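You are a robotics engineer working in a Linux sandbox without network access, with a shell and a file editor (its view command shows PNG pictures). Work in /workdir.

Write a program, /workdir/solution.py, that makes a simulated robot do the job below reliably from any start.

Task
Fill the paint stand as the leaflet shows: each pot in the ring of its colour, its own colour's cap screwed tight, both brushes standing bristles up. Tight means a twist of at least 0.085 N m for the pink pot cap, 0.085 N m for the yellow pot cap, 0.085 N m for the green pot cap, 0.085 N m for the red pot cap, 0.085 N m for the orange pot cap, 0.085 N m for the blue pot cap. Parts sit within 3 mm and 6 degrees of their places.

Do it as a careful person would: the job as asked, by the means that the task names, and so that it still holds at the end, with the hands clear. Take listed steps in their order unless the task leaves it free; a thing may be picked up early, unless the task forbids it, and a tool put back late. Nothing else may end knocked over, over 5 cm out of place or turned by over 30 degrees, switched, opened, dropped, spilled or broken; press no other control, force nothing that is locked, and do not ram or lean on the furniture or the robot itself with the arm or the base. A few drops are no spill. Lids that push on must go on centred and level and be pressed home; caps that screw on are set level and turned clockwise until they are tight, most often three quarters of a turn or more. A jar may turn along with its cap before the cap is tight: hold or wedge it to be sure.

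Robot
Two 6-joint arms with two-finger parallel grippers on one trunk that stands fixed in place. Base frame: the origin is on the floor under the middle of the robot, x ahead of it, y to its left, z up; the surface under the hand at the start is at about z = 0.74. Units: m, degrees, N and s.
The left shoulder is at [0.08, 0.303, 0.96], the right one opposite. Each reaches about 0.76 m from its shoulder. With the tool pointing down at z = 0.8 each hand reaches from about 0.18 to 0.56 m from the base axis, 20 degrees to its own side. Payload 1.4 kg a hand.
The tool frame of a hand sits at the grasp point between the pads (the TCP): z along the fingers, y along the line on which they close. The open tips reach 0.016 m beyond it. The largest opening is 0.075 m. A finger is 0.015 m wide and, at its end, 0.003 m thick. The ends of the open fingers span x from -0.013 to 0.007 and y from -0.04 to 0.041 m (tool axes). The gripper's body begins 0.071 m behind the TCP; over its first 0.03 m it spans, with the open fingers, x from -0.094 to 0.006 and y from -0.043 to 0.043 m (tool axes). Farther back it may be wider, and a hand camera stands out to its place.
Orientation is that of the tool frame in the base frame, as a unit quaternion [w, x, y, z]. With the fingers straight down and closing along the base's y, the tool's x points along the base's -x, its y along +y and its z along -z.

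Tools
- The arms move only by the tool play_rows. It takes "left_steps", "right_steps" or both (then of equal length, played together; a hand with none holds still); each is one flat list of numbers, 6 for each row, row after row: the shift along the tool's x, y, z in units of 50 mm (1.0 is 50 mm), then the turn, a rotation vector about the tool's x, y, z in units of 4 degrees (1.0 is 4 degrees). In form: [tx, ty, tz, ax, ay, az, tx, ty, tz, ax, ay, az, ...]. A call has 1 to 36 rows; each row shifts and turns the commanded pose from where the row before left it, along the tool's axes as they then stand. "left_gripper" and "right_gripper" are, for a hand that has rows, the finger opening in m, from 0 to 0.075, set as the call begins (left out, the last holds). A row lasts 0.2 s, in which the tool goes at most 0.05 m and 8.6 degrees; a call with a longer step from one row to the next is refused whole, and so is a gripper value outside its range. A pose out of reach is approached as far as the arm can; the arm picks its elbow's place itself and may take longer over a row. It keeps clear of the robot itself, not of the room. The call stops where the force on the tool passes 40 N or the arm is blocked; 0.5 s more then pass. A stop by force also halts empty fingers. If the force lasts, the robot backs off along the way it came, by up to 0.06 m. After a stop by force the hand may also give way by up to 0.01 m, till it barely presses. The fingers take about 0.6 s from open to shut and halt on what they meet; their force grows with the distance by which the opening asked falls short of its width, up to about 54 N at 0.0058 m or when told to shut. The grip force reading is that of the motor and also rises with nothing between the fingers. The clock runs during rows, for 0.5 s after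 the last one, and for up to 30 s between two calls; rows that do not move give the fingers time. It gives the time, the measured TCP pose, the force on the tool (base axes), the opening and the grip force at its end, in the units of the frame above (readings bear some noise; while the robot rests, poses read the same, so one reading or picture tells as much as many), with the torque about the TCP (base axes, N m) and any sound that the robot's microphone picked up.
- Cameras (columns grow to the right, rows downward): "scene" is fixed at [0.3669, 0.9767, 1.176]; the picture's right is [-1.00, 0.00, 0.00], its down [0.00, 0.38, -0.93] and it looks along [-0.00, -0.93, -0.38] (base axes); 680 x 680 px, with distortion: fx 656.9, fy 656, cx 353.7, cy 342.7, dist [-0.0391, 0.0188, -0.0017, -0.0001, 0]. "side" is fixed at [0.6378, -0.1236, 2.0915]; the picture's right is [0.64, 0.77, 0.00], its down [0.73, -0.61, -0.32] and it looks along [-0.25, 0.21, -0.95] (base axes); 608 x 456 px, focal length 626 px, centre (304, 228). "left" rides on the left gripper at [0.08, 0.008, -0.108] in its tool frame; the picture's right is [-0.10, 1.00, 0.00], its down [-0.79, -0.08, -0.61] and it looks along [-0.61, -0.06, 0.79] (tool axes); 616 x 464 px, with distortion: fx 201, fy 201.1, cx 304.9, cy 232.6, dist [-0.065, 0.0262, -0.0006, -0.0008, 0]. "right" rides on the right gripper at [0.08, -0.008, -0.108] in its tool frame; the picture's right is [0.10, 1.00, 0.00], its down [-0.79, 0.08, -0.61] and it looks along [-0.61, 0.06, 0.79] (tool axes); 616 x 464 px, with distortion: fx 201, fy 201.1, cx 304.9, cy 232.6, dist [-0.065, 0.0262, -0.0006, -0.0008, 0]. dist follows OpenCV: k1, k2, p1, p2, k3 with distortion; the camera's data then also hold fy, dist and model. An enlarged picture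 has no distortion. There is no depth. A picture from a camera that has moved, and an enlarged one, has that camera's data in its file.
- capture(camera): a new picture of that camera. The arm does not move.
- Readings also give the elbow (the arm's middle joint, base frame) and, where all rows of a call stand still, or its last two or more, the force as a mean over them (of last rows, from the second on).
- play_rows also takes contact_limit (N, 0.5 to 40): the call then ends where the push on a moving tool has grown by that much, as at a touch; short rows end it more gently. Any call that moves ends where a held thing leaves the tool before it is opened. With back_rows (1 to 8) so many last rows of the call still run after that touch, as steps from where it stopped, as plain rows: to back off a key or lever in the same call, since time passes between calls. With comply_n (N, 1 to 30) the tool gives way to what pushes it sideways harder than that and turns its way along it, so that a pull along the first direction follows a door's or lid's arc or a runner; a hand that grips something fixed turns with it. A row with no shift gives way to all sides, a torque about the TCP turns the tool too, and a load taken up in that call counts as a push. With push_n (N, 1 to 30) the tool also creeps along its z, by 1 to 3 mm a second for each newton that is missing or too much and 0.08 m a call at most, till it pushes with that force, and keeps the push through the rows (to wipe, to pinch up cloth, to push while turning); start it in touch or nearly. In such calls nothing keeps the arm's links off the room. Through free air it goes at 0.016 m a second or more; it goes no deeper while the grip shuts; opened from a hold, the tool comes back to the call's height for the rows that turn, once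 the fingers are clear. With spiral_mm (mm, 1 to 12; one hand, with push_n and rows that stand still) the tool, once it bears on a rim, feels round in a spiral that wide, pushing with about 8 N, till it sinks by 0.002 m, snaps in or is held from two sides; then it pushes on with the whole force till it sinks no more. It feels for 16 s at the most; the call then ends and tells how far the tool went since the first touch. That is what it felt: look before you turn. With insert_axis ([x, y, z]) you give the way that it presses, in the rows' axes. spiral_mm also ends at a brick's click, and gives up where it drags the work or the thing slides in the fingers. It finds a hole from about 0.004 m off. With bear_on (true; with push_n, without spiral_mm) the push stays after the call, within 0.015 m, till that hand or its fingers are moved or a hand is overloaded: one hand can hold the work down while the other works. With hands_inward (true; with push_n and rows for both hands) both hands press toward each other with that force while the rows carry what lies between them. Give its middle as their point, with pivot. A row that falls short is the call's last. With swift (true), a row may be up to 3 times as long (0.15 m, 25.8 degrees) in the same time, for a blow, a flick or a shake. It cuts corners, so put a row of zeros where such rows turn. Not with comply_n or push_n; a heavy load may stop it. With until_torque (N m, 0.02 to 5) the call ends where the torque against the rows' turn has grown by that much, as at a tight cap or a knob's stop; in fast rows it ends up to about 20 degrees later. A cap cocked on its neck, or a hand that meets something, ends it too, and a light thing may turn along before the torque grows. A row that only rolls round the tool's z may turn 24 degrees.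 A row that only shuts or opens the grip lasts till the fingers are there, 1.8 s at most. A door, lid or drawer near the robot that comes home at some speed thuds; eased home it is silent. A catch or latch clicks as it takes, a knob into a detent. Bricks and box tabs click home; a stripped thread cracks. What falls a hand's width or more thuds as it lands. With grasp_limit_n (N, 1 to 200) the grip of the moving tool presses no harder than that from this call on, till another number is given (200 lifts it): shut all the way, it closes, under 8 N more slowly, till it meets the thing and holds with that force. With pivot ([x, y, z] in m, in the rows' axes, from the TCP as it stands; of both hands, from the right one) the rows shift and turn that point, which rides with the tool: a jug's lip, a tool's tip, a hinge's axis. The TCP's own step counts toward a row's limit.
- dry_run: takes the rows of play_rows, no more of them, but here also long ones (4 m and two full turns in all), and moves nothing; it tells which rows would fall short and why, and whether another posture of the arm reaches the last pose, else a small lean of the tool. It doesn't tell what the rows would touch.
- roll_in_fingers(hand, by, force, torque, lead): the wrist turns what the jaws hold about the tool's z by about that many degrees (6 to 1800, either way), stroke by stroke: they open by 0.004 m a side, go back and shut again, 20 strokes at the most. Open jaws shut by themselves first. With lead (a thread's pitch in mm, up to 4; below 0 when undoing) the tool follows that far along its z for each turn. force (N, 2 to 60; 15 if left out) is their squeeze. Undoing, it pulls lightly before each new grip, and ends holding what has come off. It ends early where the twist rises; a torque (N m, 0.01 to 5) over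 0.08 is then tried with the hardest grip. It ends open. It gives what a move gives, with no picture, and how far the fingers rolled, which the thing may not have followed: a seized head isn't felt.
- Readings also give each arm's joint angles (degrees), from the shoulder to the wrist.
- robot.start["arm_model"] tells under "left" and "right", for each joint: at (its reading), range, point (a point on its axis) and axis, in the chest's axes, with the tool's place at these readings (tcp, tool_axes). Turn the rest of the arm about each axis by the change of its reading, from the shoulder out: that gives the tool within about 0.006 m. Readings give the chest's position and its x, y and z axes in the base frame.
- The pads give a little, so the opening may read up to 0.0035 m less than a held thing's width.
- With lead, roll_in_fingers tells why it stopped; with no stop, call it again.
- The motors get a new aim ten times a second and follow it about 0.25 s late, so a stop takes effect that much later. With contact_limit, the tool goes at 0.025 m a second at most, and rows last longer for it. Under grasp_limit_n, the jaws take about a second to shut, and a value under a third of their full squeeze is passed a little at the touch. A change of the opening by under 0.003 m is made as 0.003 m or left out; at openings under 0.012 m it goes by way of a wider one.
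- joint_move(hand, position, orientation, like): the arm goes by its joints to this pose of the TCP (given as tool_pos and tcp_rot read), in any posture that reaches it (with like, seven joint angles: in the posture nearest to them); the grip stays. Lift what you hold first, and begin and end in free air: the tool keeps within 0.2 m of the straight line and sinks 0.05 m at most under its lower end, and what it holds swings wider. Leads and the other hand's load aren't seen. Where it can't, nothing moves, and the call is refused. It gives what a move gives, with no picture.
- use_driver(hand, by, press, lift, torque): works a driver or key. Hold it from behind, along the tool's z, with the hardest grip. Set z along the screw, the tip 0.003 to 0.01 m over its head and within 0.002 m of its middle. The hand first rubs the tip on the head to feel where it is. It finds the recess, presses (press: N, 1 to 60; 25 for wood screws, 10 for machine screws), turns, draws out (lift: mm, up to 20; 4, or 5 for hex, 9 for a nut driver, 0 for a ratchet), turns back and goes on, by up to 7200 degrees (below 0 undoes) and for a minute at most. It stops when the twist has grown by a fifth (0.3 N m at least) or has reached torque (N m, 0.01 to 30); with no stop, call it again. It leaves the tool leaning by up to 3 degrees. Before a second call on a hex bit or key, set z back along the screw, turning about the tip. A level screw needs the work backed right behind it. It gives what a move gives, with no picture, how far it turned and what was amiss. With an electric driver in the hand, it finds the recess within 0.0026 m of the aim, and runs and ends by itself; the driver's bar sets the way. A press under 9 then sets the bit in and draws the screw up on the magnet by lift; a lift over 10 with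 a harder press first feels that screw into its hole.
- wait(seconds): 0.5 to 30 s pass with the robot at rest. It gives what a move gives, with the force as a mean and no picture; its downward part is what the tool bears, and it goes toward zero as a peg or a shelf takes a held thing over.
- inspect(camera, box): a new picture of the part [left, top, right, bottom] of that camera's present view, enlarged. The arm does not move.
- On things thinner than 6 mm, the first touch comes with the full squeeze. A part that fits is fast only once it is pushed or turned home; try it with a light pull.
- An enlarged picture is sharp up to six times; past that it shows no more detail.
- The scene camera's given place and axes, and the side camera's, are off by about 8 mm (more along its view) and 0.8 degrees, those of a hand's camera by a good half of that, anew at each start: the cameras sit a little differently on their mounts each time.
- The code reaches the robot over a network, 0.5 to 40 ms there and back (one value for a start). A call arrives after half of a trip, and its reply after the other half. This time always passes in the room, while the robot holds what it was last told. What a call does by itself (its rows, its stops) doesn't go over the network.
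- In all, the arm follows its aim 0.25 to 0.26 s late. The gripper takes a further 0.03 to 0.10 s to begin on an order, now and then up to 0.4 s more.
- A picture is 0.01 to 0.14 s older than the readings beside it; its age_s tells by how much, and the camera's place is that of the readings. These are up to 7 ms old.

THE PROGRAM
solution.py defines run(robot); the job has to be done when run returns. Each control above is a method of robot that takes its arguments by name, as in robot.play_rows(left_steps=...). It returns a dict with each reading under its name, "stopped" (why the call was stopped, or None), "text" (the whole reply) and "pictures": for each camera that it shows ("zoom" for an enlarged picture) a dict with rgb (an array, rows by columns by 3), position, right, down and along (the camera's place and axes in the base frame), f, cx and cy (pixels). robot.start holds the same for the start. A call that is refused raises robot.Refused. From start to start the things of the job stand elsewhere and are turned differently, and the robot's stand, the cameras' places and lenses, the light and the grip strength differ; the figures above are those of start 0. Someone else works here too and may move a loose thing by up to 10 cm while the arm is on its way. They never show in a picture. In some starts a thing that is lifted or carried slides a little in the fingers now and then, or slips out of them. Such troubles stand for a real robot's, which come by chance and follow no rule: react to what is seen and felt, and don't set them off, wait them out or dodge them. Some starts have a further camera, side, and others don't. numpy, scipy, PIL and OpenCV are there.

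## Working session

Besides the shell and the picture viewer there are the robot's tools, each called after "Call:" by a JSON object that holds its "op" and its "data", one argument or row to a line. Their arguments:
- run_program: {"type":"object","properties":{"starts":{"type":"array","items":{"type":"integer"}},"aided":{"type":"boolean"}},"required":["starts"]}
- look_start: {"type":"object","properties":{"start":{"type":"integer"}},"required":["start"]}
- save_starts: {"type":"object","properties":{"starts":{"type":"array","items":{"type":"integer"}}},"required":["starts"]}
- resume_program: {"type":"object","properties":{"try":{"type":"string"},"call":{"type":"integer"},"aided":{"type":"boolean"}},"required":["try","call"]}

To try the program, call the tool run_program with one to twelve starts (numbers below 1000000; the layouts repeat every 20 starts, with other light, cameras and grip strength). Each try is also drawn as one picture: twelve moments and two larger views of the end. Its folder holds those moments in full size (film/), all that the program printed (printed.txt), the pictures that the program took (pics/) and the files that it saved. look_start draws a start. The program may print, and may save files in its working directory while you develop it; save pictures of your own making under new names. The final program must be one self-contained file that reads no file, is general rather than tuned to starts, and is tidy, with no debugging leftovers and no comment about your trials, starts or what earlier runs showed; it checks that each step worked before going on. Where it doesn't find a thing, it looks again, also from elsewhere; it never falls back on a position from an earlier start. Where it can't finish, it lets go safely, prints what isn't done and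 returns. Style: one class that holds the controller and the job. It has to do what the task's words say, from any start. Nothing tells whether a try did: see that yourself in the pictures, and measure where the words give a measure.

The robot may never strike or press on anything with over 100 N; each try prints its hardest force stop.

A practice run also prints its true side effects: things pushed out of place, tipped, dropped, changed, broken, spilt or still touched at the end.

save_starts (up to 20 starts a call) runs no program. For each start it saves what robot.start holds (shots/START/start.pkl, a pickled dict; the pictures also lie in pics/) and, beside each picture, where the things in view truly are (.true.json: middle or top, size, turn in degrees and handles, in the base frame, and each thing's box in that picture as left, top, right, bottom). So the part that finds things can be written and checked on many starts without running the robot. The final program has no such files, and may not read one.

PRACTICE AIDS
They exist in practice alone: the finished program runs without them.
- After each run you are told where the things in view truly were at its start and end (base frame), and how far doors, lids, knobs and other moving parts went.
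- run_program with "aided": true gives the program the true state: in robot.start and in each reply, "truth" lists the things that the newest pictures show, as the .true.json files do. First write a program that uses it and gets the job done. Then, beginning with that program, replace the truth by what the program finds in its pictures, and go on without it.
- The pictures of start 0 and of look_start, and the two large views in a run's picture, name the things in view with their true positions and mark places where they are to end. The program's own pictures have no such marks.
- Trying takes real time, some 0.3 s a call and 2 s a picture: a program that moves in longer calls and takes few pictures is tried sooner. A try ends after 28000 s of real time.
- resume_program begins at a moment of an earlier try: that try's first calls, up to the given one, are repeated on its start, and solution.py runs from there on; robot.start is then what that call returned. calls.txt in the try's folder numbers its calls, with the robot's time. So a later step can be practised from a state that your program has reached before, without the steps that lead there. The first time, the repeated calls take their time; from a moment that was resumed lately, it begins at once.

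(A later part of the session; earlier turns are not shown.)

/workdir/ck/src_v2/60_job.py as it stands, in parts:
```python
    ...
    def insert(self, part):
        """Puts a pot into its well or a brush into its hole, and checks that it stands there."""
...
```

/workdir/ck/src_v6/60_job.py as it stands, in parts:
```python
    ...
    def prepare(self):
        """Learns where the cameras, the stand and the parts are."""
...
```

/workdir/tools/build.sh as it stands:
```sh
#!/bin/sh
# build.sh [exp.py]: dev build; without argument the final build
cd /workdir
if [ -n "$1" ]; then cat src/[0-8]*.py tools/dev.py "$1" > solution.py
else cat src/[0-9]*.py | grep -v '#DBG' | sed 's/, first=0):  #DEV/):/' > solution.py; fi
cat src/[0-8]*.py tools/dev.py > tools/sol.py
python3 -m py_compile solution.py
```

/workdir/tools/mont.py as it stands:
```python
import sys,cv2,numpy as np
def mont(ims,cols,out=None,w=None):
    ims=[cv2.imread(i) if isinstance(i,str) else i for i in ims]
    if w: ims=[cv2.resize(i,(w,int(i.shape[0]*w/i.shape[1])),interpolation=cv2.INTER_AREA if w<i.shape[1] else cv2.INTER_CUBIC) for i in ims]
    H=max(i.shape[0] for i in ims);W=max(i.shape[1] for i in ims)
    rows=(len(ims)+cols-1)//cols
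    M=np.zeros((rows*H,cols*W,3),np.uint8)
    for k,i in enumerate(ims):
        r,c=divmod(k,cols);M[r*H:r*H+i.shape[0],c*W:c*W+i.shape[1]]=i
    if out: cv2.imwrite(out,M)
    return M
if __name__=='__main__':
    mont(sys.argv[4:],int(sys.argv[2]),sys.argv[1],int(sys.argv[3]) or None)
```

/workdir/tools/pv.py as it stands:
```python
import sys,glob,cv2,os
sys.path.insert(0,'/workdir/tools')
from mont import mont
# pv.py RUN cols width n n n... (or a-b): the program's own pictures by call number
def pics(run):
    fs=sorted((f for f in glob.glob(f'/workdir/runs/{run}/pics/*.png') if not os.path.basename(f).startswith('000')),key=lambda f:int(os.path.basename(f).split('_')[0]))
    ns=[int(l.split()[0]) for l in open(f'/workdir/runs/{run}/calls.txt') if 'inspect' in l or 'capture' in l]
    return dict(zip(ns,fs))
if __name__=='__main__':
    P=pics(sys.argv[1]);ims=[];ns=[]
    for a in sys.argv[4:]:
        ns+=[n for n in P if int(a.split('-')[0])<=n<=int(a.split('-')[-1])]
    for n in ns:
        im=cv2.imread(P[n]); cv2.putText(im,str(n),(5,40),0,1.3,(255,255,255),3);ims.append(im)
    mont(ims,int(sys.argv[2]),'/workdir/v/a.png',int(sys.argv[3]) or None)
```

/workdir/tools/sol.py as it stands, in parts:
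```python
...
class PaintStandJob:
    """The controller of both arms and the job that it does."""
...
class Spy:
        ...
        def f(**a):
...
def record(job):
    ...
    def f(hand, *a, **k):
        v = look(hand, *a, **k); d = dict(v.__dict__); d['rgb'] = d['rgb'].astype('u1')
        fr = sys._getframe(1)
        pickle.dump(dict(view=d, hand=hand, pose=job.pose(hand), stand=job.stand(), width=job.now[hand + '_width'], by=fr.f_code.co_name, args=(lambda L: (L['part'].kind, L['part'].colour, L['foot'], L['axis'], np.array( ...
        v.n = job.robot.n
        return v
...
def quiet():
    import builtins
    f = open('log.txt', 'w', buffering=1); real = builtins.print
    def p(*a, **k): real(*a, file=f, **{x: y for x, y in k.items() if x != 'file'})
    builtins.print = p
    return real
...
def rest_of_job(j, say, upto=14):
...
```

```bash
cd /workdir; sed -n 180,330p runs/064_start710/calls.txt | cut -c1-150
```

```text
180 237.3 s inspect
181 237.7 s inspect
182 239.6 s play_rows
183 239.6 s inspect
184 241.7 s play_rows
185 244.2 s play_rows
186 246.2 s play_rows
187 246.2 s inspect
188 249.3 s play_rows
189 250.0 s joint_move
190 250.0 s inspect
191 250.2 s inspect
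192 251.9 s play_rows
193 251.9 s inspect
194 252.1 s inspect
195 254.4 s play_rows
196 256.1 s play_rows
197 257.5 s play_rows
198 259.4 s play_rows
199 259.4 s inspect
200 259.6 s inspect
201 264.5 s play_rows
202 265.2 s joint_move
203 266.4 s play_rows
204 266.4 s inspect
205 266.7 s inspect
206 268.6 s play_rows
207 268.6 s inspect
208 270.7 s play_rows
209 273.2 s play_rows
210 275.1 s play_rows
211 275.2 s inspect
212 279.8 s play_rows
213 280.5 s joint_move
214 280.5 s inspect
215 280.8 s inspect
216 282.5 s play_rows
217 282.5 s inspect
218 282.7 s inspect
219 285.1 s play_rows
220 286.8 s play_rows
221 288.2 s play_rows
222 290.1 s play_rows
223 290.2 s inspect
224 290.4 s inspect
225 296.0 s play_rows
226 296.7 s joint_move
227 301.1 s play_rows
228 301.8 s joint_move
229 302.9 s play_rows
230 302.9 s inspect
231 303.2 s inspect
232 305.2 s play_rows
233 305.2 s inspect
234 307.1 s play_rows
235 309.4 s play_rows
236 311.4 s play_rows
237 311.4 s inspect
238 315.3 s play_rows
239 316.1 s joint_move
240 316.1 s inspect
241 316.3 s inspect
242 318.0 s play_rows
243 318.0 s inspect
244 318.2 s inspect
245 320.6 s play_rows
246 322.3 s play_rows
247 324.0 s play_rows
248 326.0 s play_rows
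249 326.0 s inspect
250 326.2 s inspect
251 333.1 s play_rows
252 333.8 s joint_move
253 336.9 s play_rows
254 337.7 s joint_move
255 338.8 s play_rows
256 338.8 s inspect
257 339.3 s inspect
258 341.4 s play_rows
259 341.4 s inspect
260 343.1 s play_rows
261 345.2 s play_rows
262 347.1 s play_rows
263 347.1 s inspect
264 350.4 s play_rows
265 351.2 s joint_move
266 351.2 s inspect
267 351.4 s inspect
268 351.5 s inspect
269 353.2 s play_rows
270 353.2 s inspect
271 355.5 s play_rows
272 355.6 s inspect
273 355.7 s inspect
274 358.8 s play_rows
275 358.9 s inspect
276 360.1 s play_rows
277 361.5 s play_rows
278 363.4 s play_rows
279 365.4 s play_rows
280 366.1 s joint_move
281 367.2 s play_rows
282 367.2 s inspect
283 367.4 s inspect
284 370.7 s play_rows
285 370.7 s inspect
286 376.9 s play_rows
287 376.9 s inspect
288 378.8 s play_rows
289 378.8 s inspect
290 380.5 s play_rows
291 382.4 s play_rows
292 389.4 s play_rows
293 391.7 s play_rows
294 393.0 s play_rows
295 398.8 s play_rows
296 400.7 s play_rows
297 407.6 s play_rows
298 410.0 s play_rows
299 411.3 s play_rows
300 417.2 s play_rows
301 419.2 s play_rows
302 426.1 s play_rows
303 428.4 s play_rows
304 429.8 s play_rows
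305 435.5 s play_rows
306 437.4 s play_rows
307 444.4 s play_rows
308 446.7 s play_rows
309 448.0 s play_rows
310 453.8 s play_rows
311 455.7 s play_rows
312 462.6 s play_rows
313 465.0 s play_rows
314 466.3 s play_rows
315 472.0 s play_rows
316 474.0 s play_rows
317 480.9 s play_rows
318 483.2 s play_rows
319 484.6 s play_rows
320 488.1 s play_rows
321 489.8 s play_rows
322 489.8 s inspect
323 490.0 s inspect
324 495.0 s play_rows
325 495.7 s joint_move
326 496.8 s play_rows
327 496.8 s inspect
328 497.3 s inspect
329 499.4 s play_rows
330 499.4 s inspect
```

```bash
cd /workdir; sed -n 860,1130p solution.py
```

```text
    def carry_pose(self, part, foot, axis, heading):
        """The pose of the hand that brings the part in it to this foot and axis."""
        R = grasp_pose(foot, axis, *self.held_grasp(part), heading)[1]
        R = align(R @ part.held_axis, axis) @ R
        return foot - R @ part.held_foot, R

    def clearance(self, hand, p, R, opening, target=None):
        """How far the hand stays from all but its target; with no target, its load counts too."""
        balls, load = hand_balls(p, R, opening), self.load(hand)
        if load and not target:
            line = load.held_foot + np.outer(np.linspace(0.3 * RADIUS[load.kind], LENGTH[load.kind], 9), load.held_axis)
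            balls = np.vstack([balls, np.c_[p + line @ R.T, np.full(9, RADIUS[load.kind])]])
        centres, radii = balls[:, :3], balls[:, 3]
        tips = ((centres - p) @ R[:, 2] > -0.035) & (target is not None)
        gaps = [(centres[:, 2] - TRAY_RIM_Z - radii)[~tips], gaps_to_beam(balls)]
        if self.stand_found:
            local = self.in_stand_frame(centres)
            gap = norm(np.maximum(np.c_[np.abs(local[:, :2]) - STAND_HALF, local[:, 2]], 0)) - radii
            gaps.append(gap[~tips | (local[:, 2] < 0)])
        for part in self.parts:
            if part.foot is not None and not part.hand and part is not target:
                if not (target and target.kind == "cap" and norm((p + R @ PAD - part.foot)[:2]) < 0.012):
                    gaps.append(distance_to_part(centres, part.kind, part.foot, part.axis) - radii)
        return np.concatenate(gaps).min()

    # ------------------------------------------------------------ moving

    def note(self, reply):
        """Takes in a reply's readings and checks that each hand still has its load."""
        self.now = reply
        for part in self.parts:
            if part.hand and reply[part.hand + "_width"] < RADIUS[part.kind]:
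                part.hand = part.foot = None
                raise Setback(f"the {part.name} slipped out of the fingers")

    def play(self, hand, path, free):
        """Plays joint positions, one a row, keeps track of the commanded pose and tells whether it arrived.
        Where a row falls short, a free hand goes on by its joints; one that is at work stays there."""
        (p, R), rows, aims = self.aim[hand], [], []
        for q in path:
            next_p, next_R = forward(hand, q)[:2]
            parts = int(max(norm(next_p - p) / 0.045, norm(rotvec(R.T @ next_R)) / (8 * DEG))) + 1
            for left in range(parts, 0, -1):
                shift = np.round(R.T @ (next_p - p) / left, 4)
                turn = np.round(rotvec(R.T @ next_R) / DEG / left, 2)
                p, R = p + R @ shift, R @ rot(turn * DEG)
                rows.append(np.r_[shift / 0.05, turn / 4])
                aims.append((p, R))
        for first in range(0, len(rows), 36):
            reply = self.robot.play_rows(**{hand + "_steps": np.ravel(rows[first:first + 36]).tolist()})
            short, aim = "out of reach" in reply["text"], aims[:first + 36][-1]
            self.aim[hand] = read_pose(reply, hand) if short or reply["stopped"] else aim
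            self.note(reply)
            if reply["stopped"]:
                self.note(self.robot.wait(seconds=1.5))
                return False
            if short:
                self.set_aim(hand, *(aim if free else self.aim[hand]))
                if not free:
                    return False
        return True

    def set_aim(self, hand, p, R):
        """Commands a pose outright, whatever was commanded before."""
        x, y, z, w = Rotation.from_matrix(R).as_quat()
        reply = self.robot.joint_move(hand=hand, position=p.tolist(), orientation=[w, x, y, z],
                                      like=self.now[hand + "_joint angles"])
        self.aim[hand] = p, R
        self.note(reply)

    def follow(self, hand, path, forces=None):
        """Follows joint positions. Each moving joint is led by what friction holds it back,
        and by what its spring needs to press with the given force."""
        here, led = self.joints(hand), []
        aimed = inverse(hand, *self.aim[hand], -10 * DEG)
        lead = np.clip(0 if aimed is None else aimed - here, -JOINT_LAG, JOINT_LAG)
        for q, force in zip(path, forces or [NO_FORCE] * len(path)):
            moving = np.abs(q - here) > 0.08 * DEG
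            lead = np.where(moving, np.sign(q - here) * JOINT_LAG, lead * 0.5)
            here = np.where(moving, q, here)
            led.append(q + lead + spring(hand, q, force))
        self.pressing[hand] = NO_FORCE
        arrived = self.play(hand, led + led[-1:] * 2, free=forces is None)
        self.pressing[hand] = force * arrived
        return arrived

    def move(self, hand, stops, speed=0.05):
        """Goes straight from stop to stop. A stop is a true pose and the force to press with there."""
        (p, R), force, path, forces = self.pose(hand), self.pressing[hand], [self.joints(hand)], []
        for next_p, next_R, next_force in stops:
            turn = rotvec(next_R @ R.T)
            count = max(norm(next_p - p) / (0.2 * speed), norm(turn) / (6 * DEG), norm(next_force - force) / 4, 1)
            for share in np.linspace(0, 1, int(np.ceil(count)) + 1)[1:]:
                q = self.joints_for(hand, p + (next_p - p) * share, rot(turn * share) @ R)
                if q is None:
                    raise Setback(f"the {hand} hand cannot reach {np.round(next_p, 3)}")
                rows = int(np.abs(q - path[-1])[:3].max() / (4 * DEG)) + 1
                path += list(np.linspace(path[-1], q, rows + 1)[1:])
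                forces += [force + (next_force - force) * share] * rows
            p, R, force = next_p, next_R, next_force
        return self.follow(hand, path[1:], forces)

    def shift(self, hand, way, speed=0.05):
        p, R = self.pose(hand)
        self.move(hand, [(p + way, R, NO_FORCE)], speed)

    def carry(self, part, feet, heading, axis=UP, speed=0.05):
        self.move(part.hand, [(*self.carry_pose(part, foot, axis, heading), NO_FORCE) for foot in feet], speed)

    def above(self, hand, p, R, height):
        """The joints for a pose raised to this height, and drawn toward an easy one if it must be."""
        toward = bearing(hand, p)
        easy, turn = BASE[hand] + 0.35 * facing(toward), rotvec(tool(toward, 30 * DEG) @ R.T)
        for share in np.arange(0, 1, 0.05):
            q = self.joints_for(hand, np.r_[(p + share * (easy - p))[:2], max(p[2], height)], rot(share * turn) @ R)
            if q is not None and (q[2] > LEAST_ELBOW or p[2] >= height):
                return q
        return None

    def travel(self, hand, p, R):
        """Goes to a true pose over everything on the table, no higher than is needed."""
        if not self.parked[other(hand)] and not self.load(other(hand)):
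            self.park(other(hand))
        self.cross(hand, p, R)

    def cross(self, hand, p, R):
        self.backlash[hand] = np.zeros(18)
        here, goal, best = self.joints(hand), self.joints_for(hand, p, R), (-0.008, None)

        def gap(path):
            return min([self.clearance(hand, *bent_pose(hand, q, self.errors(hand)), self.now[hand + "_width"])
                        for q in path] + [0.018])

        for height in np.arange(0.83, 1.1, 0.025):
            up, over = self.above(hand, *self.pose(hand), height), self.above(hand, p, R, height)
            if goal is None or up is None or over is None or best[0] > -MM:
                break
            legs = [joint_steps(hand, *ends) for ends in ((here, up), (up, over), (over, goal))]
            margin = min(gap(legs[0]) - gap([here]), gap([up] + legs[1]) - 0.018, gap(legs[2]) - gap([goal]))
            best = max(best, (margin, sum(legs, []) or [goal]), key=lambda way: way[0])
        if best[1] is None:
            raise Setback(f"the {hand} hand has no free way to {np.round(p, 3)}")
        self.parked[hand] = False
        if not self.follow(hand, best[1]):
            raise Setback(f"the {hand} hand met something on its way")
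        self.set_aim(hand, *self.aim[hand])

    def park(self, hand):
        """Takes a hand out to its own side, with its load upright."""
        outward, load = np.sign(BASE[hand][1]) * 45 * DEG, self.load(hand)
        tilt = np.clip(self.held_grasp(load)[1] if load else 15 * DEG, 0, 60 * DEG)
        self.cross(hand, BASE[hand] + (0.27 + 0.2 * np.sin(tilt)) * facing(outward), tool(outward, tilt))
        self.parked[hand] = True

    def grip(self, hand, opening, force=200):
        rows = 3 if opening else 6
        self.note(self.robot.play_rows(**{hand + "_steps": [0.0] * 6 * rows, hand + "_gripper": opening},
                                       grasp_limit_n=force))
        return self.now[hand + "_width"]

    # ------------------------------------------------------------ looking

    def camera(self, hand):
        (p, R), (offset, axes) = self.pose(hand), self.mount[hand]
        return p + R @ offset, R @ axes

    def look(self, hand, points=None, margin=12):
        """A picture from a hand's camera, enlarged round these points if some are given."""
        p, R = self.camera(hand)
        if points is None:
            return make_view(self.robot.capture(camera=hand)["pictures"][hand], p, R, self.cast[hand])
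        size = np.array(self.lens[hand].rgb.shape[1::-1])
        uv = np.clip(pixels(self.lens[hand], (np.array(points) - p) @ R), 0, size)
        share = np.clip(((np.ptp(uv, axis=0) + 2 * margin) / size).max(), 1 / 5.5, 0.7)
        corner = np.clip((uv.min(0) + uv.max(0) - share * size) / 2, 0, size * (1 - share))
        box = [int(v) for v in np.r_[corner, corner + share * size]]
        return make_view(self.robot.inspect(camera=hand, box=box)["pictures"]["zoom"], p, R, self.cast[hand])

    def find_fingertips(self, hand):
        """Finds where the camera truly sits, from the fingertips at several openings."""
        tips = []
        for opening in (0.075, 0.055, 0.035, 0.02):
            width = self.grip(hand, opening)
            p, R = self.pose(hand)
            corners = [TIP_CORNER * [1, side, 1] + [0, side * width / 2, 0] for side in (-1, 1)]
            view = self.look(hand, [p + R @ corner for corner in corners], 22)
            for corner in corners:
                guess, behind = project(view, p + np.array([corner, corner - [0, 0, 0.01]]) @ R.T)
                found = find_tip(view, guess, unit(guess - behind))
                if found is not None:
                    tips.append((view, corner, found))
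        offset, axes = self.mount[hand]

        def misses(d):
            return np.ravel([(pixels(view, (corner - offset - d[:3]) @ axes @ rot_z(d[3])) - found) * 145 / view.f[0]
                             for view, corner, found in tips])

        if len(tips) < 6:
            return False
        fit = least_squares(misses, np.zeros(4), loss="soft_l1", f_scale=0.1, x_scale=[MM, MM, MM, DEG])
        fit = least_squares(misses, fit.x, loss="cauchy", f_scale=0.2, x_scale=[MM, MM, MM, DEG])
        if np.sum(norm(fit.fun.reshape(-1, 2)) < 0.4) < 6 or norm(fit.x[:3]) > 0.03:
            return False
        self.mount[hand] = (offset + fit.x[:3], axes @ rot_z(fit.x[3]))
        return True

    def learn(self, hand, view, rough):
        """Fits the rings in a view and refines the arm's errors and the stand's place."""
        fit = fit_stand(view, *self.stand(), rough)
        if fit is None:
            return False
        seen_R, seen_t, information = fit
        q, (offset, axes), first = self.joints(hand), self.mount[hand], 18 * HANDS.index(hand)

        def misses(state):
            (p, R), (place, turn) = bent_pose(hand, q, self.errors(hand, state)), self.stand(state)
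            return np.r_[rotvec((R @ axes).T @ turn @ seen_R.T), (R @ axes).T @ (place - p - R @ offset) - seen_t]

        state = self.state
        for _ in range(3):
            miss = misses(state)
            slopes = np.array([(misses(state + 1e-6 * e) - miss) / 1e-6 for e in np.eye(39)]).T
            slack = slopes[:, first:first + 18] * BACKLASH
            spread = slopes @ self.doubt @ slopes.T + slack @ slack.T + 4 * np.linalg.inv(information)
            surprise = miss + slopes @ (self.state - state)
            weighted = np.linalg.solve(spread, surprise)
            state = self.state - self.doubt @ slopes.T @ weighted
        if surprise @ weighted > 150:
            return False
        self.state, self.backlash[hand] = state, -BACKLASH * (slack.T @ weighted)
        self.doubt = self.doubt - self.doubt @ slopes.T @ np.linalg.solve(spread, slopes @ self.doubt)
        self.doubt[36:, 36:] += np.diag(STAND_CREEP ** 2)
        self.cast[hand] = 0.7 * view.cast + 0.3 * (wood_chroma(view.rgb[view.rgb.max(-1) < 245], view.cast) - WOOD)
        for part in self.parts:
            if part.spot is not None:
                part.foot = self.on_stand(part.spot)
        return True

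    def sight(self, hand, spot=(0, 0), rough=False):
        """Looks at the rings and holes round a spot, to know just where this hand is over the stand."""
        corners = [self.on_stand((0.6 * spot[0] + x, y), 0) for x in (-0.09, 0.09) for y in (-0.06, 0.06)]
        view = self.look(hand, corners)
        return self.learn(hand, view, rough) or self.learn(hand, view, not rough)

    def check_stand(self, hand, spot=(0, 0)):
        """Sights the stand. If that fails, its place is given up, and the arm's errors are in doubt again."""
        if not self.sight(hand, spot):
            self.stand_found = False
            arm = slice(18 * HANDS.index(hand), 18 * HANDS.index(hand) + 18)
            self.doubt[arm, arm] += np.diag((ARM_DOUBT / 3) ** 2)
            raise Setback("the stand is not seen where it was")

    def measure(self, hand, part, foot, axis, slack, lean=2 * DEG):
        """The foot and axis of a part that is expected here, from an enlarged picture, or None."""
        view = self.look(hand, [foot, foot + axis * LENGTH[part.kind]], 70 if slack == WIDELY else 36)
        hidden = 0.02 * (part.kind == "pot" and part.hand == other(hand))
        if part.spot is not None or part.kind == "brush" and axis[2] > LEVEL:
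            hidden = max(STAND_Z - foot[2], 0)
        found = fit_part(view, part.kind, part.colour, foot, axis, np.array(slack) * MM, lean, hidden)
        return found

    def measure_held(self, part, resting_z=None):
        """Sees how a part sits in the fingers, unless it is a pot or cap that is not held from its top.
        It may have slid there. Where it rests on something, its height is known."""
        foot, axis = self.held_pose(part.hand)
        if part.kind != "brush" and abs(self.held_grasp(part)[1] - 25 * DEG) > 45 * DEG:
            return True
        if resting_z is None:
            found = (self.measure(part.hand, part, foot, axis, (5, 5, 5), part.lean)
                     or self.measure(part.hand, part, foot, axis, WIDELY, part.lean))
        else:
```

```bash
cd /workdir; python3 tools/pv.py 064_start710 4 380 266-323; cat tools/dev.py
```

```text
# ---- dev harness
import pickle, os, time, sys
np.set_printoptions(precision=4, suppress=True, linewidth=170)
class Spy:
    def __init__(s, robot):
        s.r = robot; s.start = robot.start; s.Refused = robot.Refused; s.n = 0; s.truth = {}; s.log = []
        s.note(robot.start)
    def note(s, r):
        for t in r.get('truth') or []:
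            n = t['name']
            if 'brush' in n: n = 'brush%d' % sum(1 for u in r['truth'][:r['truth'].index(t)] if 'brush' in u['name'])
            s.truth[n] = t
    def __getattr__(s, k):
        def f(**a):
            r = getattr(s.r, k)(**a)
            if k != 'dry_run': s.n += 1
            s.note(r); s.log.append((s.n, k, a, {x: y for x, y in r.items() if x != 'pictures'}))
            if r.get('stopped'): print('STOP', s.n, k, r['stopped'])
            if k == 'play_rows':
                extra = [l for l in r['text'].split('\n') if l.split(':')[0] not in r or 'sound' in l or 'heard' in l]
                if extra: print('NOTE', s.n, extra)
            return r
        return f
def keep(job, name):
    os.makedirs('/workdir/ck', exist_ok=True)
    d = {k: v for k, v in job.__dict__.items() if k not in ('robot',) and not callable(v)}
    pickle.dump((d, job.robot.n, job.robot.truth), open(f'ck_{name}.pkl', 'wb')); print('CHECKPOINT', name, job.robot.n)
def restore(robot, path, cls=None):
    job = object.__new__(cls or PaintStandJob); d, n, truth = pickle.load(open(path, 'rb'))
    job.__dict__.update(d); job.emptied = [e for e in getattr(job, "emptied", []) if len(e) == 3]; job.setbacks = 0; [(setattr(p, "tried", getattr(p, "tried", [])), setattr(p, "moves", 0)) for p in job.parts]; job.robot = Spy(robot); job.robot.n = n; job.robot.truth = {**truth, **job.robot.truth}; return job
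def record(job):
    look = job.look; os.makedirs('views', exist_ok=True)
    def f(hand, *a, **k):
        v = look(hand, *a, **k); d = dict(v.__dict__); d['rgb'] = d['rgb'].astype('u1')
        fr = sys._getframe(1)
        pickle.dump(dict(view=d, hand=hand, pose=job.pose(hand), stand=job.stand(), width=job.now[hand + '_width'], by=fr.f_code.co_name, args=(lambda L: (L['part'].kind, L['part'].colour, L['foot'], L['axis'], np.array(L['slack']) * MM, L['lean'], 0. if L['part'].spot is None else -L['part'].spot[2]))(fr.f_locals) if fr.f_code.co_name == 'measure' else None, tag=getattr(job, 'tag', None), truth=dict(job.robot.truth)), open('views/%04d.pkl' % job.robot.n, 'wb'))
        v.n = job.robot.n
        return v
    job.look = f
def show(job, hand, *names):
    r = job.now; p, R = job.pose(hand)
    print(job.robot.n, 'p', p, 'F', r.get(hand + '_mean force', r[hand + '_contact_force']), 'T', r[hand + '_torque'], 'w', r[hand + '_width'], r[hand + '_finger_force'], *[(job.robot.truth[n]['centre'], job.robot.truth[n]['yaw'], job.robot.truth[n]['tilt']) for n in names])
def quiet():
    import builtins
    f = open('log.txt', 'w', buffering=1); real = builtins.print
    def p(*a, **k): real(*a, file=f, **{x: y for x, y in k.items() if x != 'file'})
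    builtins.print = p
    return real
def tname(part): return part.colour + (' paint pot' if part.kind == 'pot' else ' pot cap')
def true_part(j, part):
    T = j.robot.truth
    if part.kind == 'brush':
        b = T['brush%d' % (part is j.parts[13])]; ax = facing((b['yaw'] + 90) * DEG); return np.array(b['centre']) - ax * .068, ax
    return np.array(T[tname(part)]['centre']) - UP * LENGTH[part.kind] / 2, UP
def _dbg(j, hand, cap):
    T = j.robot.truth
    if not T: return ''
    c, p = T[cap.colour + ' pot cap'], T[cap.colour + ' paint pot']
    return 'rel %d pot %d' % ((c['yaw'] - p['yaw'] + 180) % 360 - 180, p['yaw']), c['centre'], c['tilt'], p['tilt']
PaintStandJob.dbg = _dbg
def tell(j, part):
    T = j.robot.truth
    if not T: return
    st = T['paint stand']; f, ax = true_part(j, part); t = T[tname(part)] if part.kind != 'brush' else None
    print('TRUE', part.name, np.round(((f - st['centre']) @ rot_z(st['yaw'] * DEG) - [0, 0, .017] - part.home) / MM, 1) if t else [(b['centre'], b['tilt']) for b in (T['brush0'], T.get('brush1', T['brush0']))], t and t['tilt'], 'seen', None if part.spot is None else np.round((part.spot - part.home) / MM, 1))
def _setback(j, e):
    j.troubles = getattr(j, 'troubles', []) + [(j.robot.n, str(e))]
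    if len(j.troubles) > getattr(j, 'patience', 6): raise KeyboardInterrupt
PaintStandJob.on_setback = _setback
def rest_of_job(j, say, upto=14):
    try:
        for k, part in enumerate(j.parts[:upto]):
            if part.done: continue
            keep(j, str(k)); j.tag = part.name; print('=====', part.name)
            if not j.complete(part): break
            tell(j, part)
        for h in HANDS: j.park(h)
    except KeyboardInterrupt: pass
    say('DONE', sum(p.done for p in j.parts), [(n, t.replace('the ', '')) for n, t in getattr(j, 'troubles', [])])
def _rel(j, cap, heading):
    T = j.robot.truth
    if not T: return ''
    c, p = T[cap.colour + ' pot cap'], T[cap.colour + ' paint pot']
    return 'true', np.round((np.array(c['centre']) - p['centre'] - [0, 0, .024]) @ rot_z(heading) / MM, 1), c['tilt']
PaintStandJob.rel = _rel
def _held_dbg(j, b):
    f, ax = j.held_pose(b.hand); h, t = j.held_grasp(b); off = PAD - b.held_foot - h * b.held_axis
    T = j.robot.truth; br = [v for k, v in T.items() if k.startswith('brush')]
    tr = min(br, key=lambda v: norm(np.array(v['centre']) - f - .068 * ax)) if br else None
    print('HELD', np.round((f - j.on_stand(b.home, 0)) / MM, 1), 'lean', round(np.arccos(min(1, ax[2])) / DEG, 1), 'grasp', round(h / MM, 1), round(t / DEG, 1), 'bite', round(norm(off[::2]) * np.sign(off[2]) / MM, 1), 'true', tr and (round((tr['centre'][2] - .068 - .774) / MM), tr['tilt']))
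PaintStandJob.held_dbg = _held_dbg
PaintStandJob.wrong = lambda j: j.wrongs.pop(0) if getattr(j, 'wrongs', None) else np.zeros(3)
```

View /workdir/v/a.png

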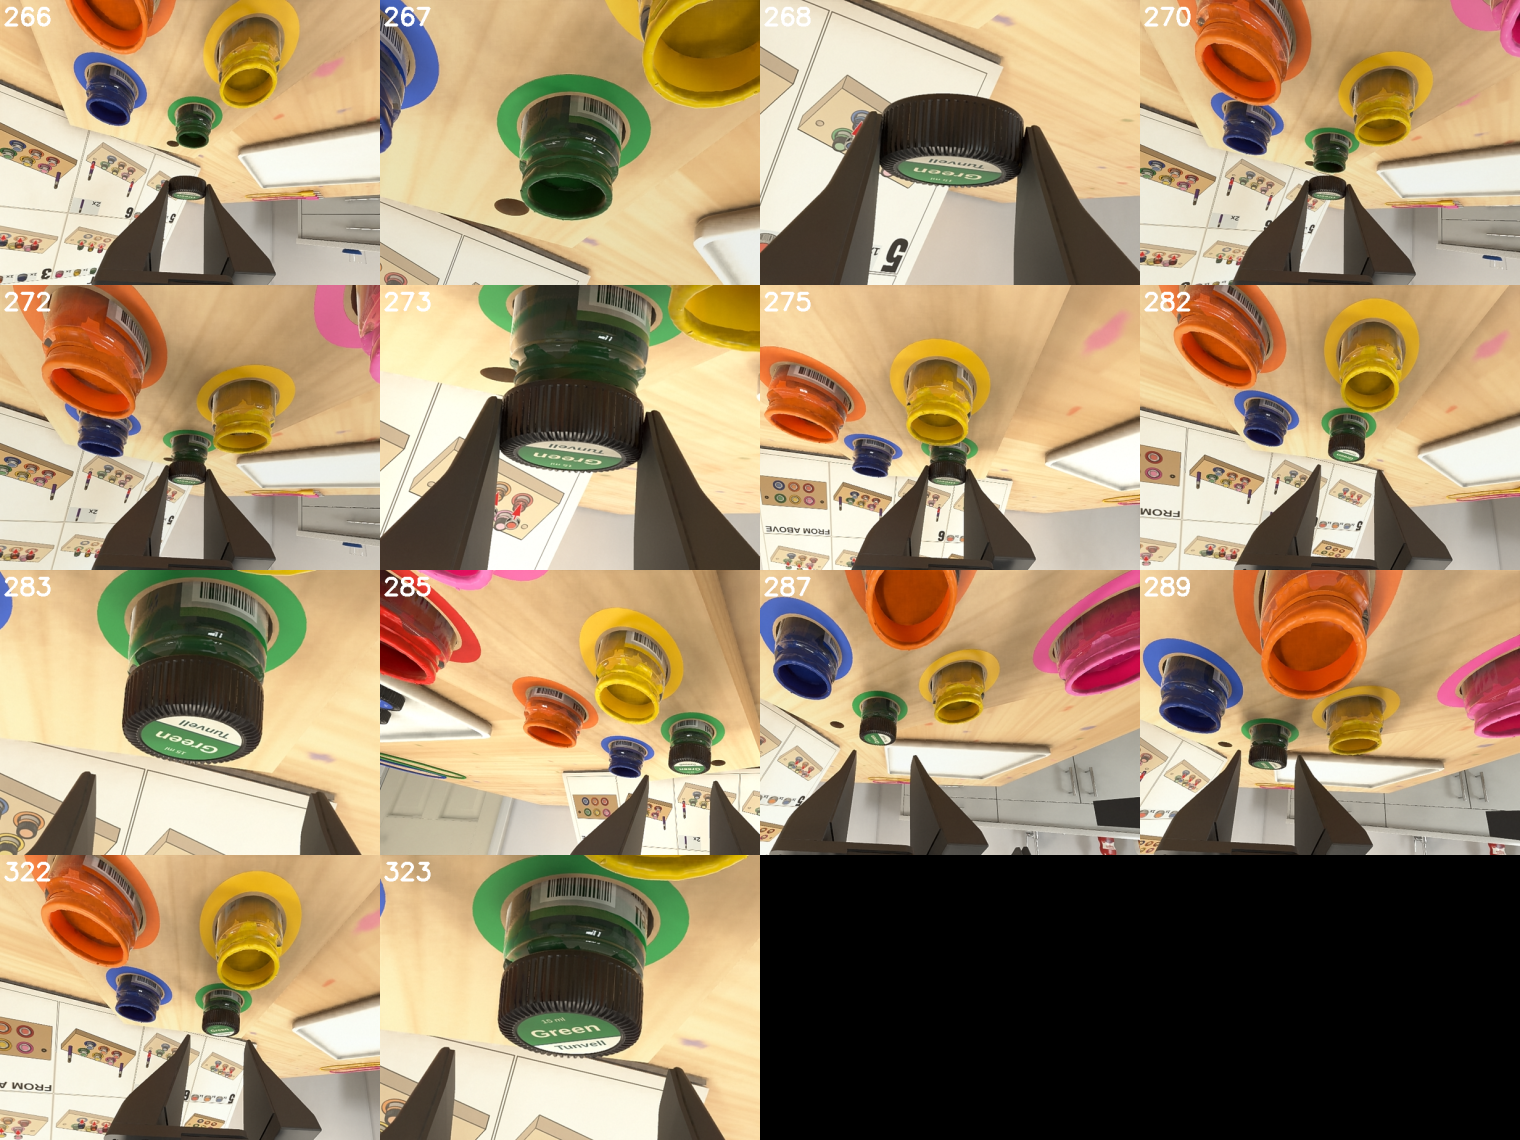

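```bash
cd /workdir; grep -n "DBG" src/60_job.py | cut -c1-260; cat > exp/e19.py <<'E'
def run(robot):
    say = quiet(); j = PaintStandJob(Spy(robot)); record(j); j.patience = 20
    j.prepare(); rest_of_job(j, say, 7)
E
tools/build.sh exp/e19.py
```

```text
60:        print("AT", self.robot.n, np.round((self.pose(hand)[0] - p) @ R / MM, 1))  #DBG
68:        print("CLASP", self.robot.n, part.name, width)  #DBG
134:        print("SEATED", self.robot.n, np.round((self.held_pose(part.hand)[0] - self.on_stand(part.home)) / MM, 1))  #DBG
147:            print("INSERT", self.robot.n, np.round((self.held_pose(hand)[0] - self.on_stand(pot.home)) / MM, 1))  #DBG
170:            aside = wrong = self.wrong()  #DBG
173:                print("READ", np.round((self.held_pose(brush.hand)[0] - self.on_stand(brush.home, 0) - aside) / MM, 1), end=" ")  #DBG
175:                off = off - wrong  #DBG
180:            print("INSERT", self.robot.n, np.round((self.held_pose(brush.hand)[0] - self.on_stand(brush.home, 0)) / MM, 1))  #DBG
199:        print("EXAMINE", self.robot.n, part.name, np.round(offset / MM, 1), round(np.arccos(found[1][2]) / DEG, 1))  #DBG
239:            print("TOUCH", self.robot.n, np.round(offset @ rot_z(heading) / MM, 1), self.rel(cap, heading), round(self.held_grasp(cap)[1] / DEG))  #DBG
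245:            print("READ", np.round((self.held_pose(hand)[0] - rim) @ rot_z(heading) / MM, 1))  #DBG
247:            print("HOOK", self.robot.n, np.round((self.held_pose(hand)[0] - rim) @ rot_z(heading) / MM, 1), self.rel(cap, heading))  #DBG
277:            print("STROKE", self.robot.n, self.now[hand + "_width"], self.now[hand + "_contact_force"], self.now[hand + "_torque"], end=" ")  #DBG
298:        print("ON", self.robot.n, hand, round(grasp[1] / DEG), round((first - last) / DEG), self.dbg(hand, cap))  #DBG
307:            print()  #DBG
315:        print("OFF", self.dbg(hand, cap))  #DBG
342:        print("MEET", round(best.fun, 2), unpack(best.x))  #DBG
390:            self.on_setback(trouble)  #DBG
398:        self.setbacks = first  #DBG
```

Call:
{"op": "run_program", "data": {
  "starts": [710],
  "aided": true
}}

```text
start 710: the program ran to its end; ended at 492 s after 327 calls; force stops 0; side effects: none; picture: runs/065_start710/film.png
truly, at the start (base frame, m): paint stand middle [0.579, -0.087, 0.757], turned 20.0 degrees; pink paint pot middle [0.639, 0.258, 0.763], turned -52.0 degrees; yellow paint pot middle [0.482, 0.292, 0.763], turned -152.0 degrees; green paint pot middle [0.519, 0.223, 0.763], turned -94.0 degrees; red paint pot middle [0.62, 0.17, 0.763], turned -27.0 degrees; orange paint pot middle [0.463, 0.204, 0.763], turned -127.0 degrees; blue paint pot middle [0.56, 0.275, 0.763], turned -102.0 degrees; chubby brush middle [0.512, -0.407, 0.762], turned -90.0 degrees; chubby brush middle [0.512, -0.453, 0.762], turned -90.0 degrees; pink pot cap middle [0.449, -0.358, 0.751], turned -130.0 degrees; yellow pot cap middle [0.601, -0.359, 0.751], turned -50.0 degrees; green pot cap middle [0.509, -0.304, 0.751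], turned -110.0 degrees; red pot cap middle [0.433, -0.303, 0.751], turned -150.0 degrees; orange pot cap middle [0.525, -0.358, 0.751], turned -90.0 degrees; blue pot cap middle [0.585, -0.305, 0.751], turned -70.0 degrees; pot tray middle [0.551, 0.231, 0.747], turned -102.0 degrees
truly, at the end (base frame, m): paint stand middle [0.579, -0.087, 0.757], turned 20.0 degrees; pink paint pot middle [0.506, -0.077, 0.779], turned -89.0 degrees; yellow paint pot middle [0.567, -0.054, 0.779], turned 174.0 degrees; green paint pot middle [0.628, -0.032, 0.779], turned 43.0 degrees; red paint pot middle [0.53, -0.141, 0.779], turned -58.0 degrees; orange paint pot middle [0.59, -0.119, 0.779], turned -160.0 degrees; blue paint pot middle [0.65, -0.097, 0.779], turned -146.0 degrees; chubby brush middle [0.512, -0.407, 0.762], turned -90.0 degrees; chubby brush middle [0.512, -0.453, 0.762], turned -90.0 degrees; pink pot cap middle [0.449, -0.358, 0.751], turned -130.0 degrees; yellow pot cap middle [0.601, -0.359, 0.751], turned -50.0 degrees; green pot cap middle [0.628, -0.032, 0.794], turned 133.0 degrees; red pot cap middle [0.433, -0.303, 0.751], turned -150.0 degrees; orange pot cap middle [0.525, -0.358, 0.751], turned -90.0 degrees; blue pot cap middle [0.585, -0.305, 0.751], turned -70.0 degrees; cap tray middle [0.517, -0.372, 0.75], turned -90.0 degrees
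DONE 7 []
```

```bash
cd /workdir; cp ck/solution_v6.py solution.py; sed -n '/===== green cap/,$p' runs/065_start710/log.txt | cut -c1-220; sed -n 266,320p src/60_job.py; cat tools/res.sh
```

```text
===== green cap
ROUTE green cap 4.4 right 0.009 40 -12 []
COURSE 252 1.0 0.3
COURSE 254 2.8 0.2
NOTICE 256 right ['green cap', 'orange cap', 'blue cap']
MEASURE 257 green cap (10, 10, 6) (array([ 2.3, -0.7, -0.9]), np.float64(0.8)) 
AT 258 [-0.2  0.5 -0.2]
MEASURE 259 green cap (10, 10, 6) (array([1.8, 0.9, 0.4]), np.float64(0.5)) 
AT 260 [ 0.7 -0.4 -1.5]
CLASP 261 green cap 0.0309
MEASURE 263 green cap (5, 5, 5) (array([ 1.8, -0.2, -0.1]), np.float64(0.5)) 
COURSE 265 0.4 0.0
SIGHT 266 LEARN right 0 [ 0.01 -0.08 -0.05] [-1.4 -0.1 -1.1] 4.4 [ 0.5649 -0.0965 19.3048]
MEASURE 267 green pot (1.5, 1.5, 0.2) (array([ 0.1, -0.2, -0. ]), np.float64(0.1)) 
MEASURE 268 green cap (5, 5, 5) (array([ 0.1,  0.1, -0. ]), np.float64(0.1)) 
SIGHT 270 LEARN right 0 [-0.01  0.14  0.1 ] [-0.2  0.1 -0.6] 2.2 [ 0.5649 -0.0964 19.2854]
SIGHT 272 LEARN right 0 [0.03 0.13 0.08] [ 0.2  0.4 -0.4] 1.9 [ 0.5649 -0.0963 19.2671]
MEASURE 273 green cap (3, 3, 0.05) (array([-2.8, -2.3, -0. ]), np.float64(0.5)) 
TOUCH 273 [-5.8 -0.8 -0. ] ('true', array([-3.1,  0.4,  0. ]), 5) 40
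READ [-1.5  3.4 -6.4]
SIGHT 275 LEARN right 0 [-0.17 -0.02 -0.22] [-1.5  1.4  0.4] 7.6 [ 0.5647 -0.0964 19.2259]
HOOK 275 [-1.   1.7 -5.3] ('true', array([ 0.9, -0.4, -7. ]), 3)
COURSE 280 0.5 0.0
SIGHT 282 LEARN right 0 [ 0.17  0.22 -0.06] [ 2.9 -1.9 -0.2] 15.7 [ 0.5649 -0.0965 19.2099]
MEASURE 283 green cap (1.2, 1.2, 5) (array([-0.2,  1. , -0.3]), np.float64(0.1)) 
EXAMINE 283 green cap [-0.   0.2  2.7] 0.1
ON 283 right 40 85 ('rel 47 pot -135', [0.627, -0.033, 0.797], 0, 0)
SIGHT 285 LEARN right 0 [ 0.05 -0.05 -0.09] [-2.1 -2.6 -1.2] 15.1 [ 0.5662 -0.0948 19.3615]
SIGHT 287 unseen LEARN right 1 [0.57 0.15 0.73] [10.9 -5.8 -4.4] 200.2 [ 0.5702 -0.0897 19.7672]
SIGHT 289 LEARN right 0 [ 0.13 -0.08  0.2 ] [ 5.1 -2.1 -3.7] 76.2 [ 0.569  -0.0911 19.6719]
STROKE 292 0.0306 [-5.8, -3.9, 23.8] [-0.22, 0.0, 0.07] 
STROKE 297 0.0309 [-4.7, -3.1, 23.3] [-0.32, 0.15, 0.07] 
STROKE 302 0.0309 [-6.9, -2.4, 23.2] [-0.33, 0.13, 0.05] 
STROKE 307 0.0309 [-6.9, -3.6, 22.9] [-0.32, 0.03, 0.13] 
STROKE 312 0.0306 [-3.9, -1.2, 23.1] [-0.3, 0.16, 0.21] 
STROKE 317 0.0309 [-5.2, -2.5, 22.9] [-0.3, 0.08, 0.15] 
SIGHT 322 LEARN right 0 [0.18 0.3  0.03] [ 2.1 -1.2  1. ] 14.6 [ 0.569  -0.0912 19.659 ]
MEASURE 323 green cap (1.2, 1.2, 5) (array([0.1, 0. , 0.2]), np.float64(0.2)) 
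EXAMINE 323 green cap [0.1 0.2 0.2] 0.2
OFF ('rel 90 pot 43', [0.628, -0.032, 0.794], 0, 0)
TRUE green cap [0.9 0.9 0. ] 0 seen [0.1 0.2 0. ]
COURSE 325 0.1 0.0
COURSE 327 0.1 0.0
        return ends

    def stroke(self, hand, stops):
        """Grips a cap and turns it while it wedges the pot in its well. Gives the twist at the end."""
        force = -PRESS_FORCE * UP + WEDGE_FORCE * facing(bearing(hand, stops[0][0]))
        try:
            if abs(self.grip(hand, 0) - 2 * RADIUS["cap"] + MM) > 2 * MM:
                raise Setback("the fingers did not shut on the cap")
            if not self.move(hand, [(p, R, force) for p, R in stops]):
                raise Setback("the hand was stopped while it turned the cap")
            twist = self.now[hand + "_torque"][2]
            print("STROKE", self.robot.n, self.now[hand + "_width"], self.now[hand + "_contact_force"], self.now[hand + "_torque"], end=" ")  #DBG
            self.move(hand, [(*stops[-1], -UP)])
            return twist
        finally:
            self.grip(hand, OPENING["cap"])

    def screw(self, cap):
        """Turns a cap down in strokes, till two have ended with the twist of a tight cap."""
        hand, grasp, heading = self.best_stance(cap, [(0.006, tilt) for _, tilt in grasps("cap")], 25 * DEG)
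        first, last = self.turn_range(hand, cap, grasp, heading)

        def arc(start, end, lift=0.0):
            turns = np.linspace(start, end, int(abs(end - start) / (6 * DEG)) + 2)
            return [grasp_pose(self.on_stand(cap.spot) + lift * UP, UP, *grasp, turn) for turn in turns]

        def swing(start, end, lift=0.0):
            self.move(hand, [(*stop, NO_FORCE) for stop in arc(start, end, lift)])

        self.travel(hand, *arc(heading, heading, 0.033)[0])
        self.grip(hand, OPENING["cap"])
        self.examine(cap, hand)
        print("ON", self.robot.n, hand, round(grasp[1] / DEG), round((first - last) / DEG), self.dbg(hand, cap))  #DBG
        # The hand learns both ends of its swing above the cap before it comes down round it.
        for start, end, lift in ((heading, last, 0.025), (last, first, 0.025), (first, first, 0)):
            swing(start, end, lift)
            self.sight(hand)
        twists = []
        while not cap.tight and len(twists) * (first - last) < MOST_TURN:
            swing(last if twists else first, first)
            twists.append(self.stroke(hand, arc(first, last)))
            print()  #DBG
            cap.spot[2] = max(cap.spot[2] - (first - last) / (2 * np.pi) * PITCH, SEAT["cap"])
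            cap.tight = len(twists) * (first - last) > LEAST_TURN and sorted(twists)[-2] > TIGHT + ROLL_FRICTION
        swing(last, heading)
        self.shift(hand, 0.035 * UP)
        if not cap.tight:
            raise Setback(f"the {cap.name} does not get tight")
        self.confirm(cap, hand)
        print("OFF", self.dbg(hand, cap))  #DBG

    # ------------------------------------------------------------ from hand to hand

    def meeting(self, part, grasp):
        """Where a part is best passed on to this grasp: its foot and axis, and each hand's heading."""
#!/bin/sh
# res.sh RUN K [UPTO] [PATIENCE]: build a resume from checkpoint K and tell its call number
cd /workdir; (cat exp/r.py; echo "CK='/workdir/runs/$1/ck_$2.pkl'; UPTO=${3:-14}; PATIENCE=${4:-3}") > /tmp/r.py; tools/build.sh /tmp/r.py; grep "CHECKPOINT $2 " runs/$1/log.txt
```

```bash
cd /workdir
cat > solution.py <<'E'
def run(robot):
    r = robot.start
    print({k: v for k, v in r.items() if k.startswith('right')})
    r = robot.capture(camera='right')
    for t in r.get('truth') or []:
        if 'green p' in t['name'] or 'orange paint' in t['name'] or 'yellow paint' in t['name']: print(t['name'], t['centre'], t['yaw'], t['tilt'])
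    robot.inspect(camera='scene', box=[0, 280, 340, 480])
    robot.inspect(camera='scene', box=[130, 300, 290, 420])
    try: robot.capture(camera='side')
    except robot.Refused: pass
E
```

```text
(no output)
```

Call:
{"op": "resume_program", "data": {
  "try": "064_start710",
  "call": 307,
  "aided": true
}}

```text
start 710: the program ran to its end; ended at 444 s after 4 calls; force stops 0; side effects: pot green is still touched; pot cap green is still touched; picture: runs/066_start710/film.png
truly, at the start (base frame, m): paint stand middle [0.579, -0.087, 0.757], turned 20.0 degrees; pink paint pot middle [0.639, 0.258, 0.763], turned -52.0 degrees; yellow paint pot middle [0.482, 0.292, 0.763], turned -152.0 degrees; green paint pot middle [0.519, 0.223, 0.763], turned -94.0 degrees; red paint pot middle [0.62, 0.17, 0.763], turned -27.0 degrees; orange paint pot middle [0.463, 0.204, 0.763], turned -127.0 degrees; blue paint pot middle [0.56, 0.275, 0.763], turned -102.0 degrees; chubby brush middle [0.512, -0.407, 0.762], turned -90.0 degrees; chubby brush middle [0.512, -0.453, 0.762], turned -90.0 degrees; pink pot cap middle [0.449, -0.358, 0.751], turned -130.0 degrees; yellow pot cap middle [0.601, -0.359, 0.751], turned -50.0 degrees; green pot cap middle [0.509, -0.304, 0.751], turned -110.0 degrees; red pot cap middle [0.433, -0.303, 0.751], turned -150.0 degrees; orange pot cap middle [0.525, -0.358, 0.751], turned -90.0 degrees; blue pot cap middle [0.585, -0.305, 0.751], turned -70.0 degrees; pot tray middle [0.551, 0.231, 0.747], turned -102.0 degrees
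truly, at the end (base frame, m): paint stand middle [0.578, -0.087, 0.757], turned 20.0 degrees; pink paint pot middle [0.506, -0.076, 0.779], turned -90.0 degrees; yellow paint pot middle [0.566, -0.055, 0.779], turned 174.0 degrees; green paint pot middle [0.627, -0.032, 0.779], turned 11.0 degrees; red paint pot middle [0.531, -0.14, 0.779], turned -58.0 degrees; orange paint pot middle [0.589, -0.119, 0.779], turned -161.0 degrees; blue paint pot middle [0.65, -0.097, 0.779], turned -147.0 degrees; chubby brush middle [0.512, -0.407, 0.762], turned -90.0 degrees; chubby brush middle [0.512, -0.453, 0.762], turned -90.0 degrees; pink pot cap middle [0.449, -0.358, 0.751], turned -130.0 degrees; yellow pot cap middle [0.601, -0.359, 0.751], turned -50.0 degrees; green pot cap middle [0.627, -0.032, 0.796], turned -50.0 degrees; red pot cap middle [0.433, -0.303, 0.751], turned -150.0 degrees; orange pot cap middle [0.525, -0.358, 0.751], turned -90.0 degrees; blue pot cap middle [0.585, -0.305, 0.751], turned -70.0 degrees; paint set leaflet middle [0.867, -0.078, 0.873], turned -87.0 degrees
{'right_tool_pos': [0.6093, -0.0094, 0.798], 'right_tcp_rot': [0.343, 0.1, 0.934, -0.01], 'right_contact_force': [-8.1, -3.2, 22.9], 'right_mean force': [-7.5, -3.22, 22.67], 'right_torque': [-0.35, 0.04, 0.08], 'right_width': 0.0303, 'right_finger_force': 49.7, 'right_joint angles': [32.0, 71.4, 0.0, 39.0, 36.7, 114.4, 37.0], 'right_elbow': [0.2891, -0.157, 1.0439], "right joints allow a turn about the tool's z of": [80.0, -160.0]}
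yellow paint pot [0.566, -0.055, 0.779] 174.0 0
green paint pot [0.627, -0.032, 0.779] 11.0 0
orange paint pot [0.589, -0.119, 0.779] -161.0 0
green pot cap [0.627, -0.032, 0.796] -50.0 0
```

```bash
cd /workdir; cp ck/solution_v6.py solution.py; ls runs/066_start710/pics runs/066_start710/film; python3 - <<'E'
import sys,glob,cv2
sys.path.insert(0,'tools')
from mont import mont
fs=sorted(glob.glob('runs/066_start710/pics/*.png'))
ims=[cv2.imread(f) for f in fs if not f.split('/')[-1].startswith('000')]
print([i.shape for i in ims])
ims=[cv2.resize(i,(616,464)) for i in ims]
mont(ims,2,'v/a.png',616)
E
```

```text
runs/066_start710/film:
00_0s.png
01_26s.png
02_47s.png
03_73s.png
04_98s.png
05_131s.png
06_155s.png
07_195s.png
08_244s.png
09_305s.png
10_359s.png
11_444s.png

runs/066_start710/pics:
349_right.json
349_right.png
350_zoom.json
350_zoom.png
351_zoom.json
351_zoom.png
352_side.json
352_side.png
[(464, 616, 3), (680, 680, 3), (680, 680, 3), (456, 608, 3)]
```

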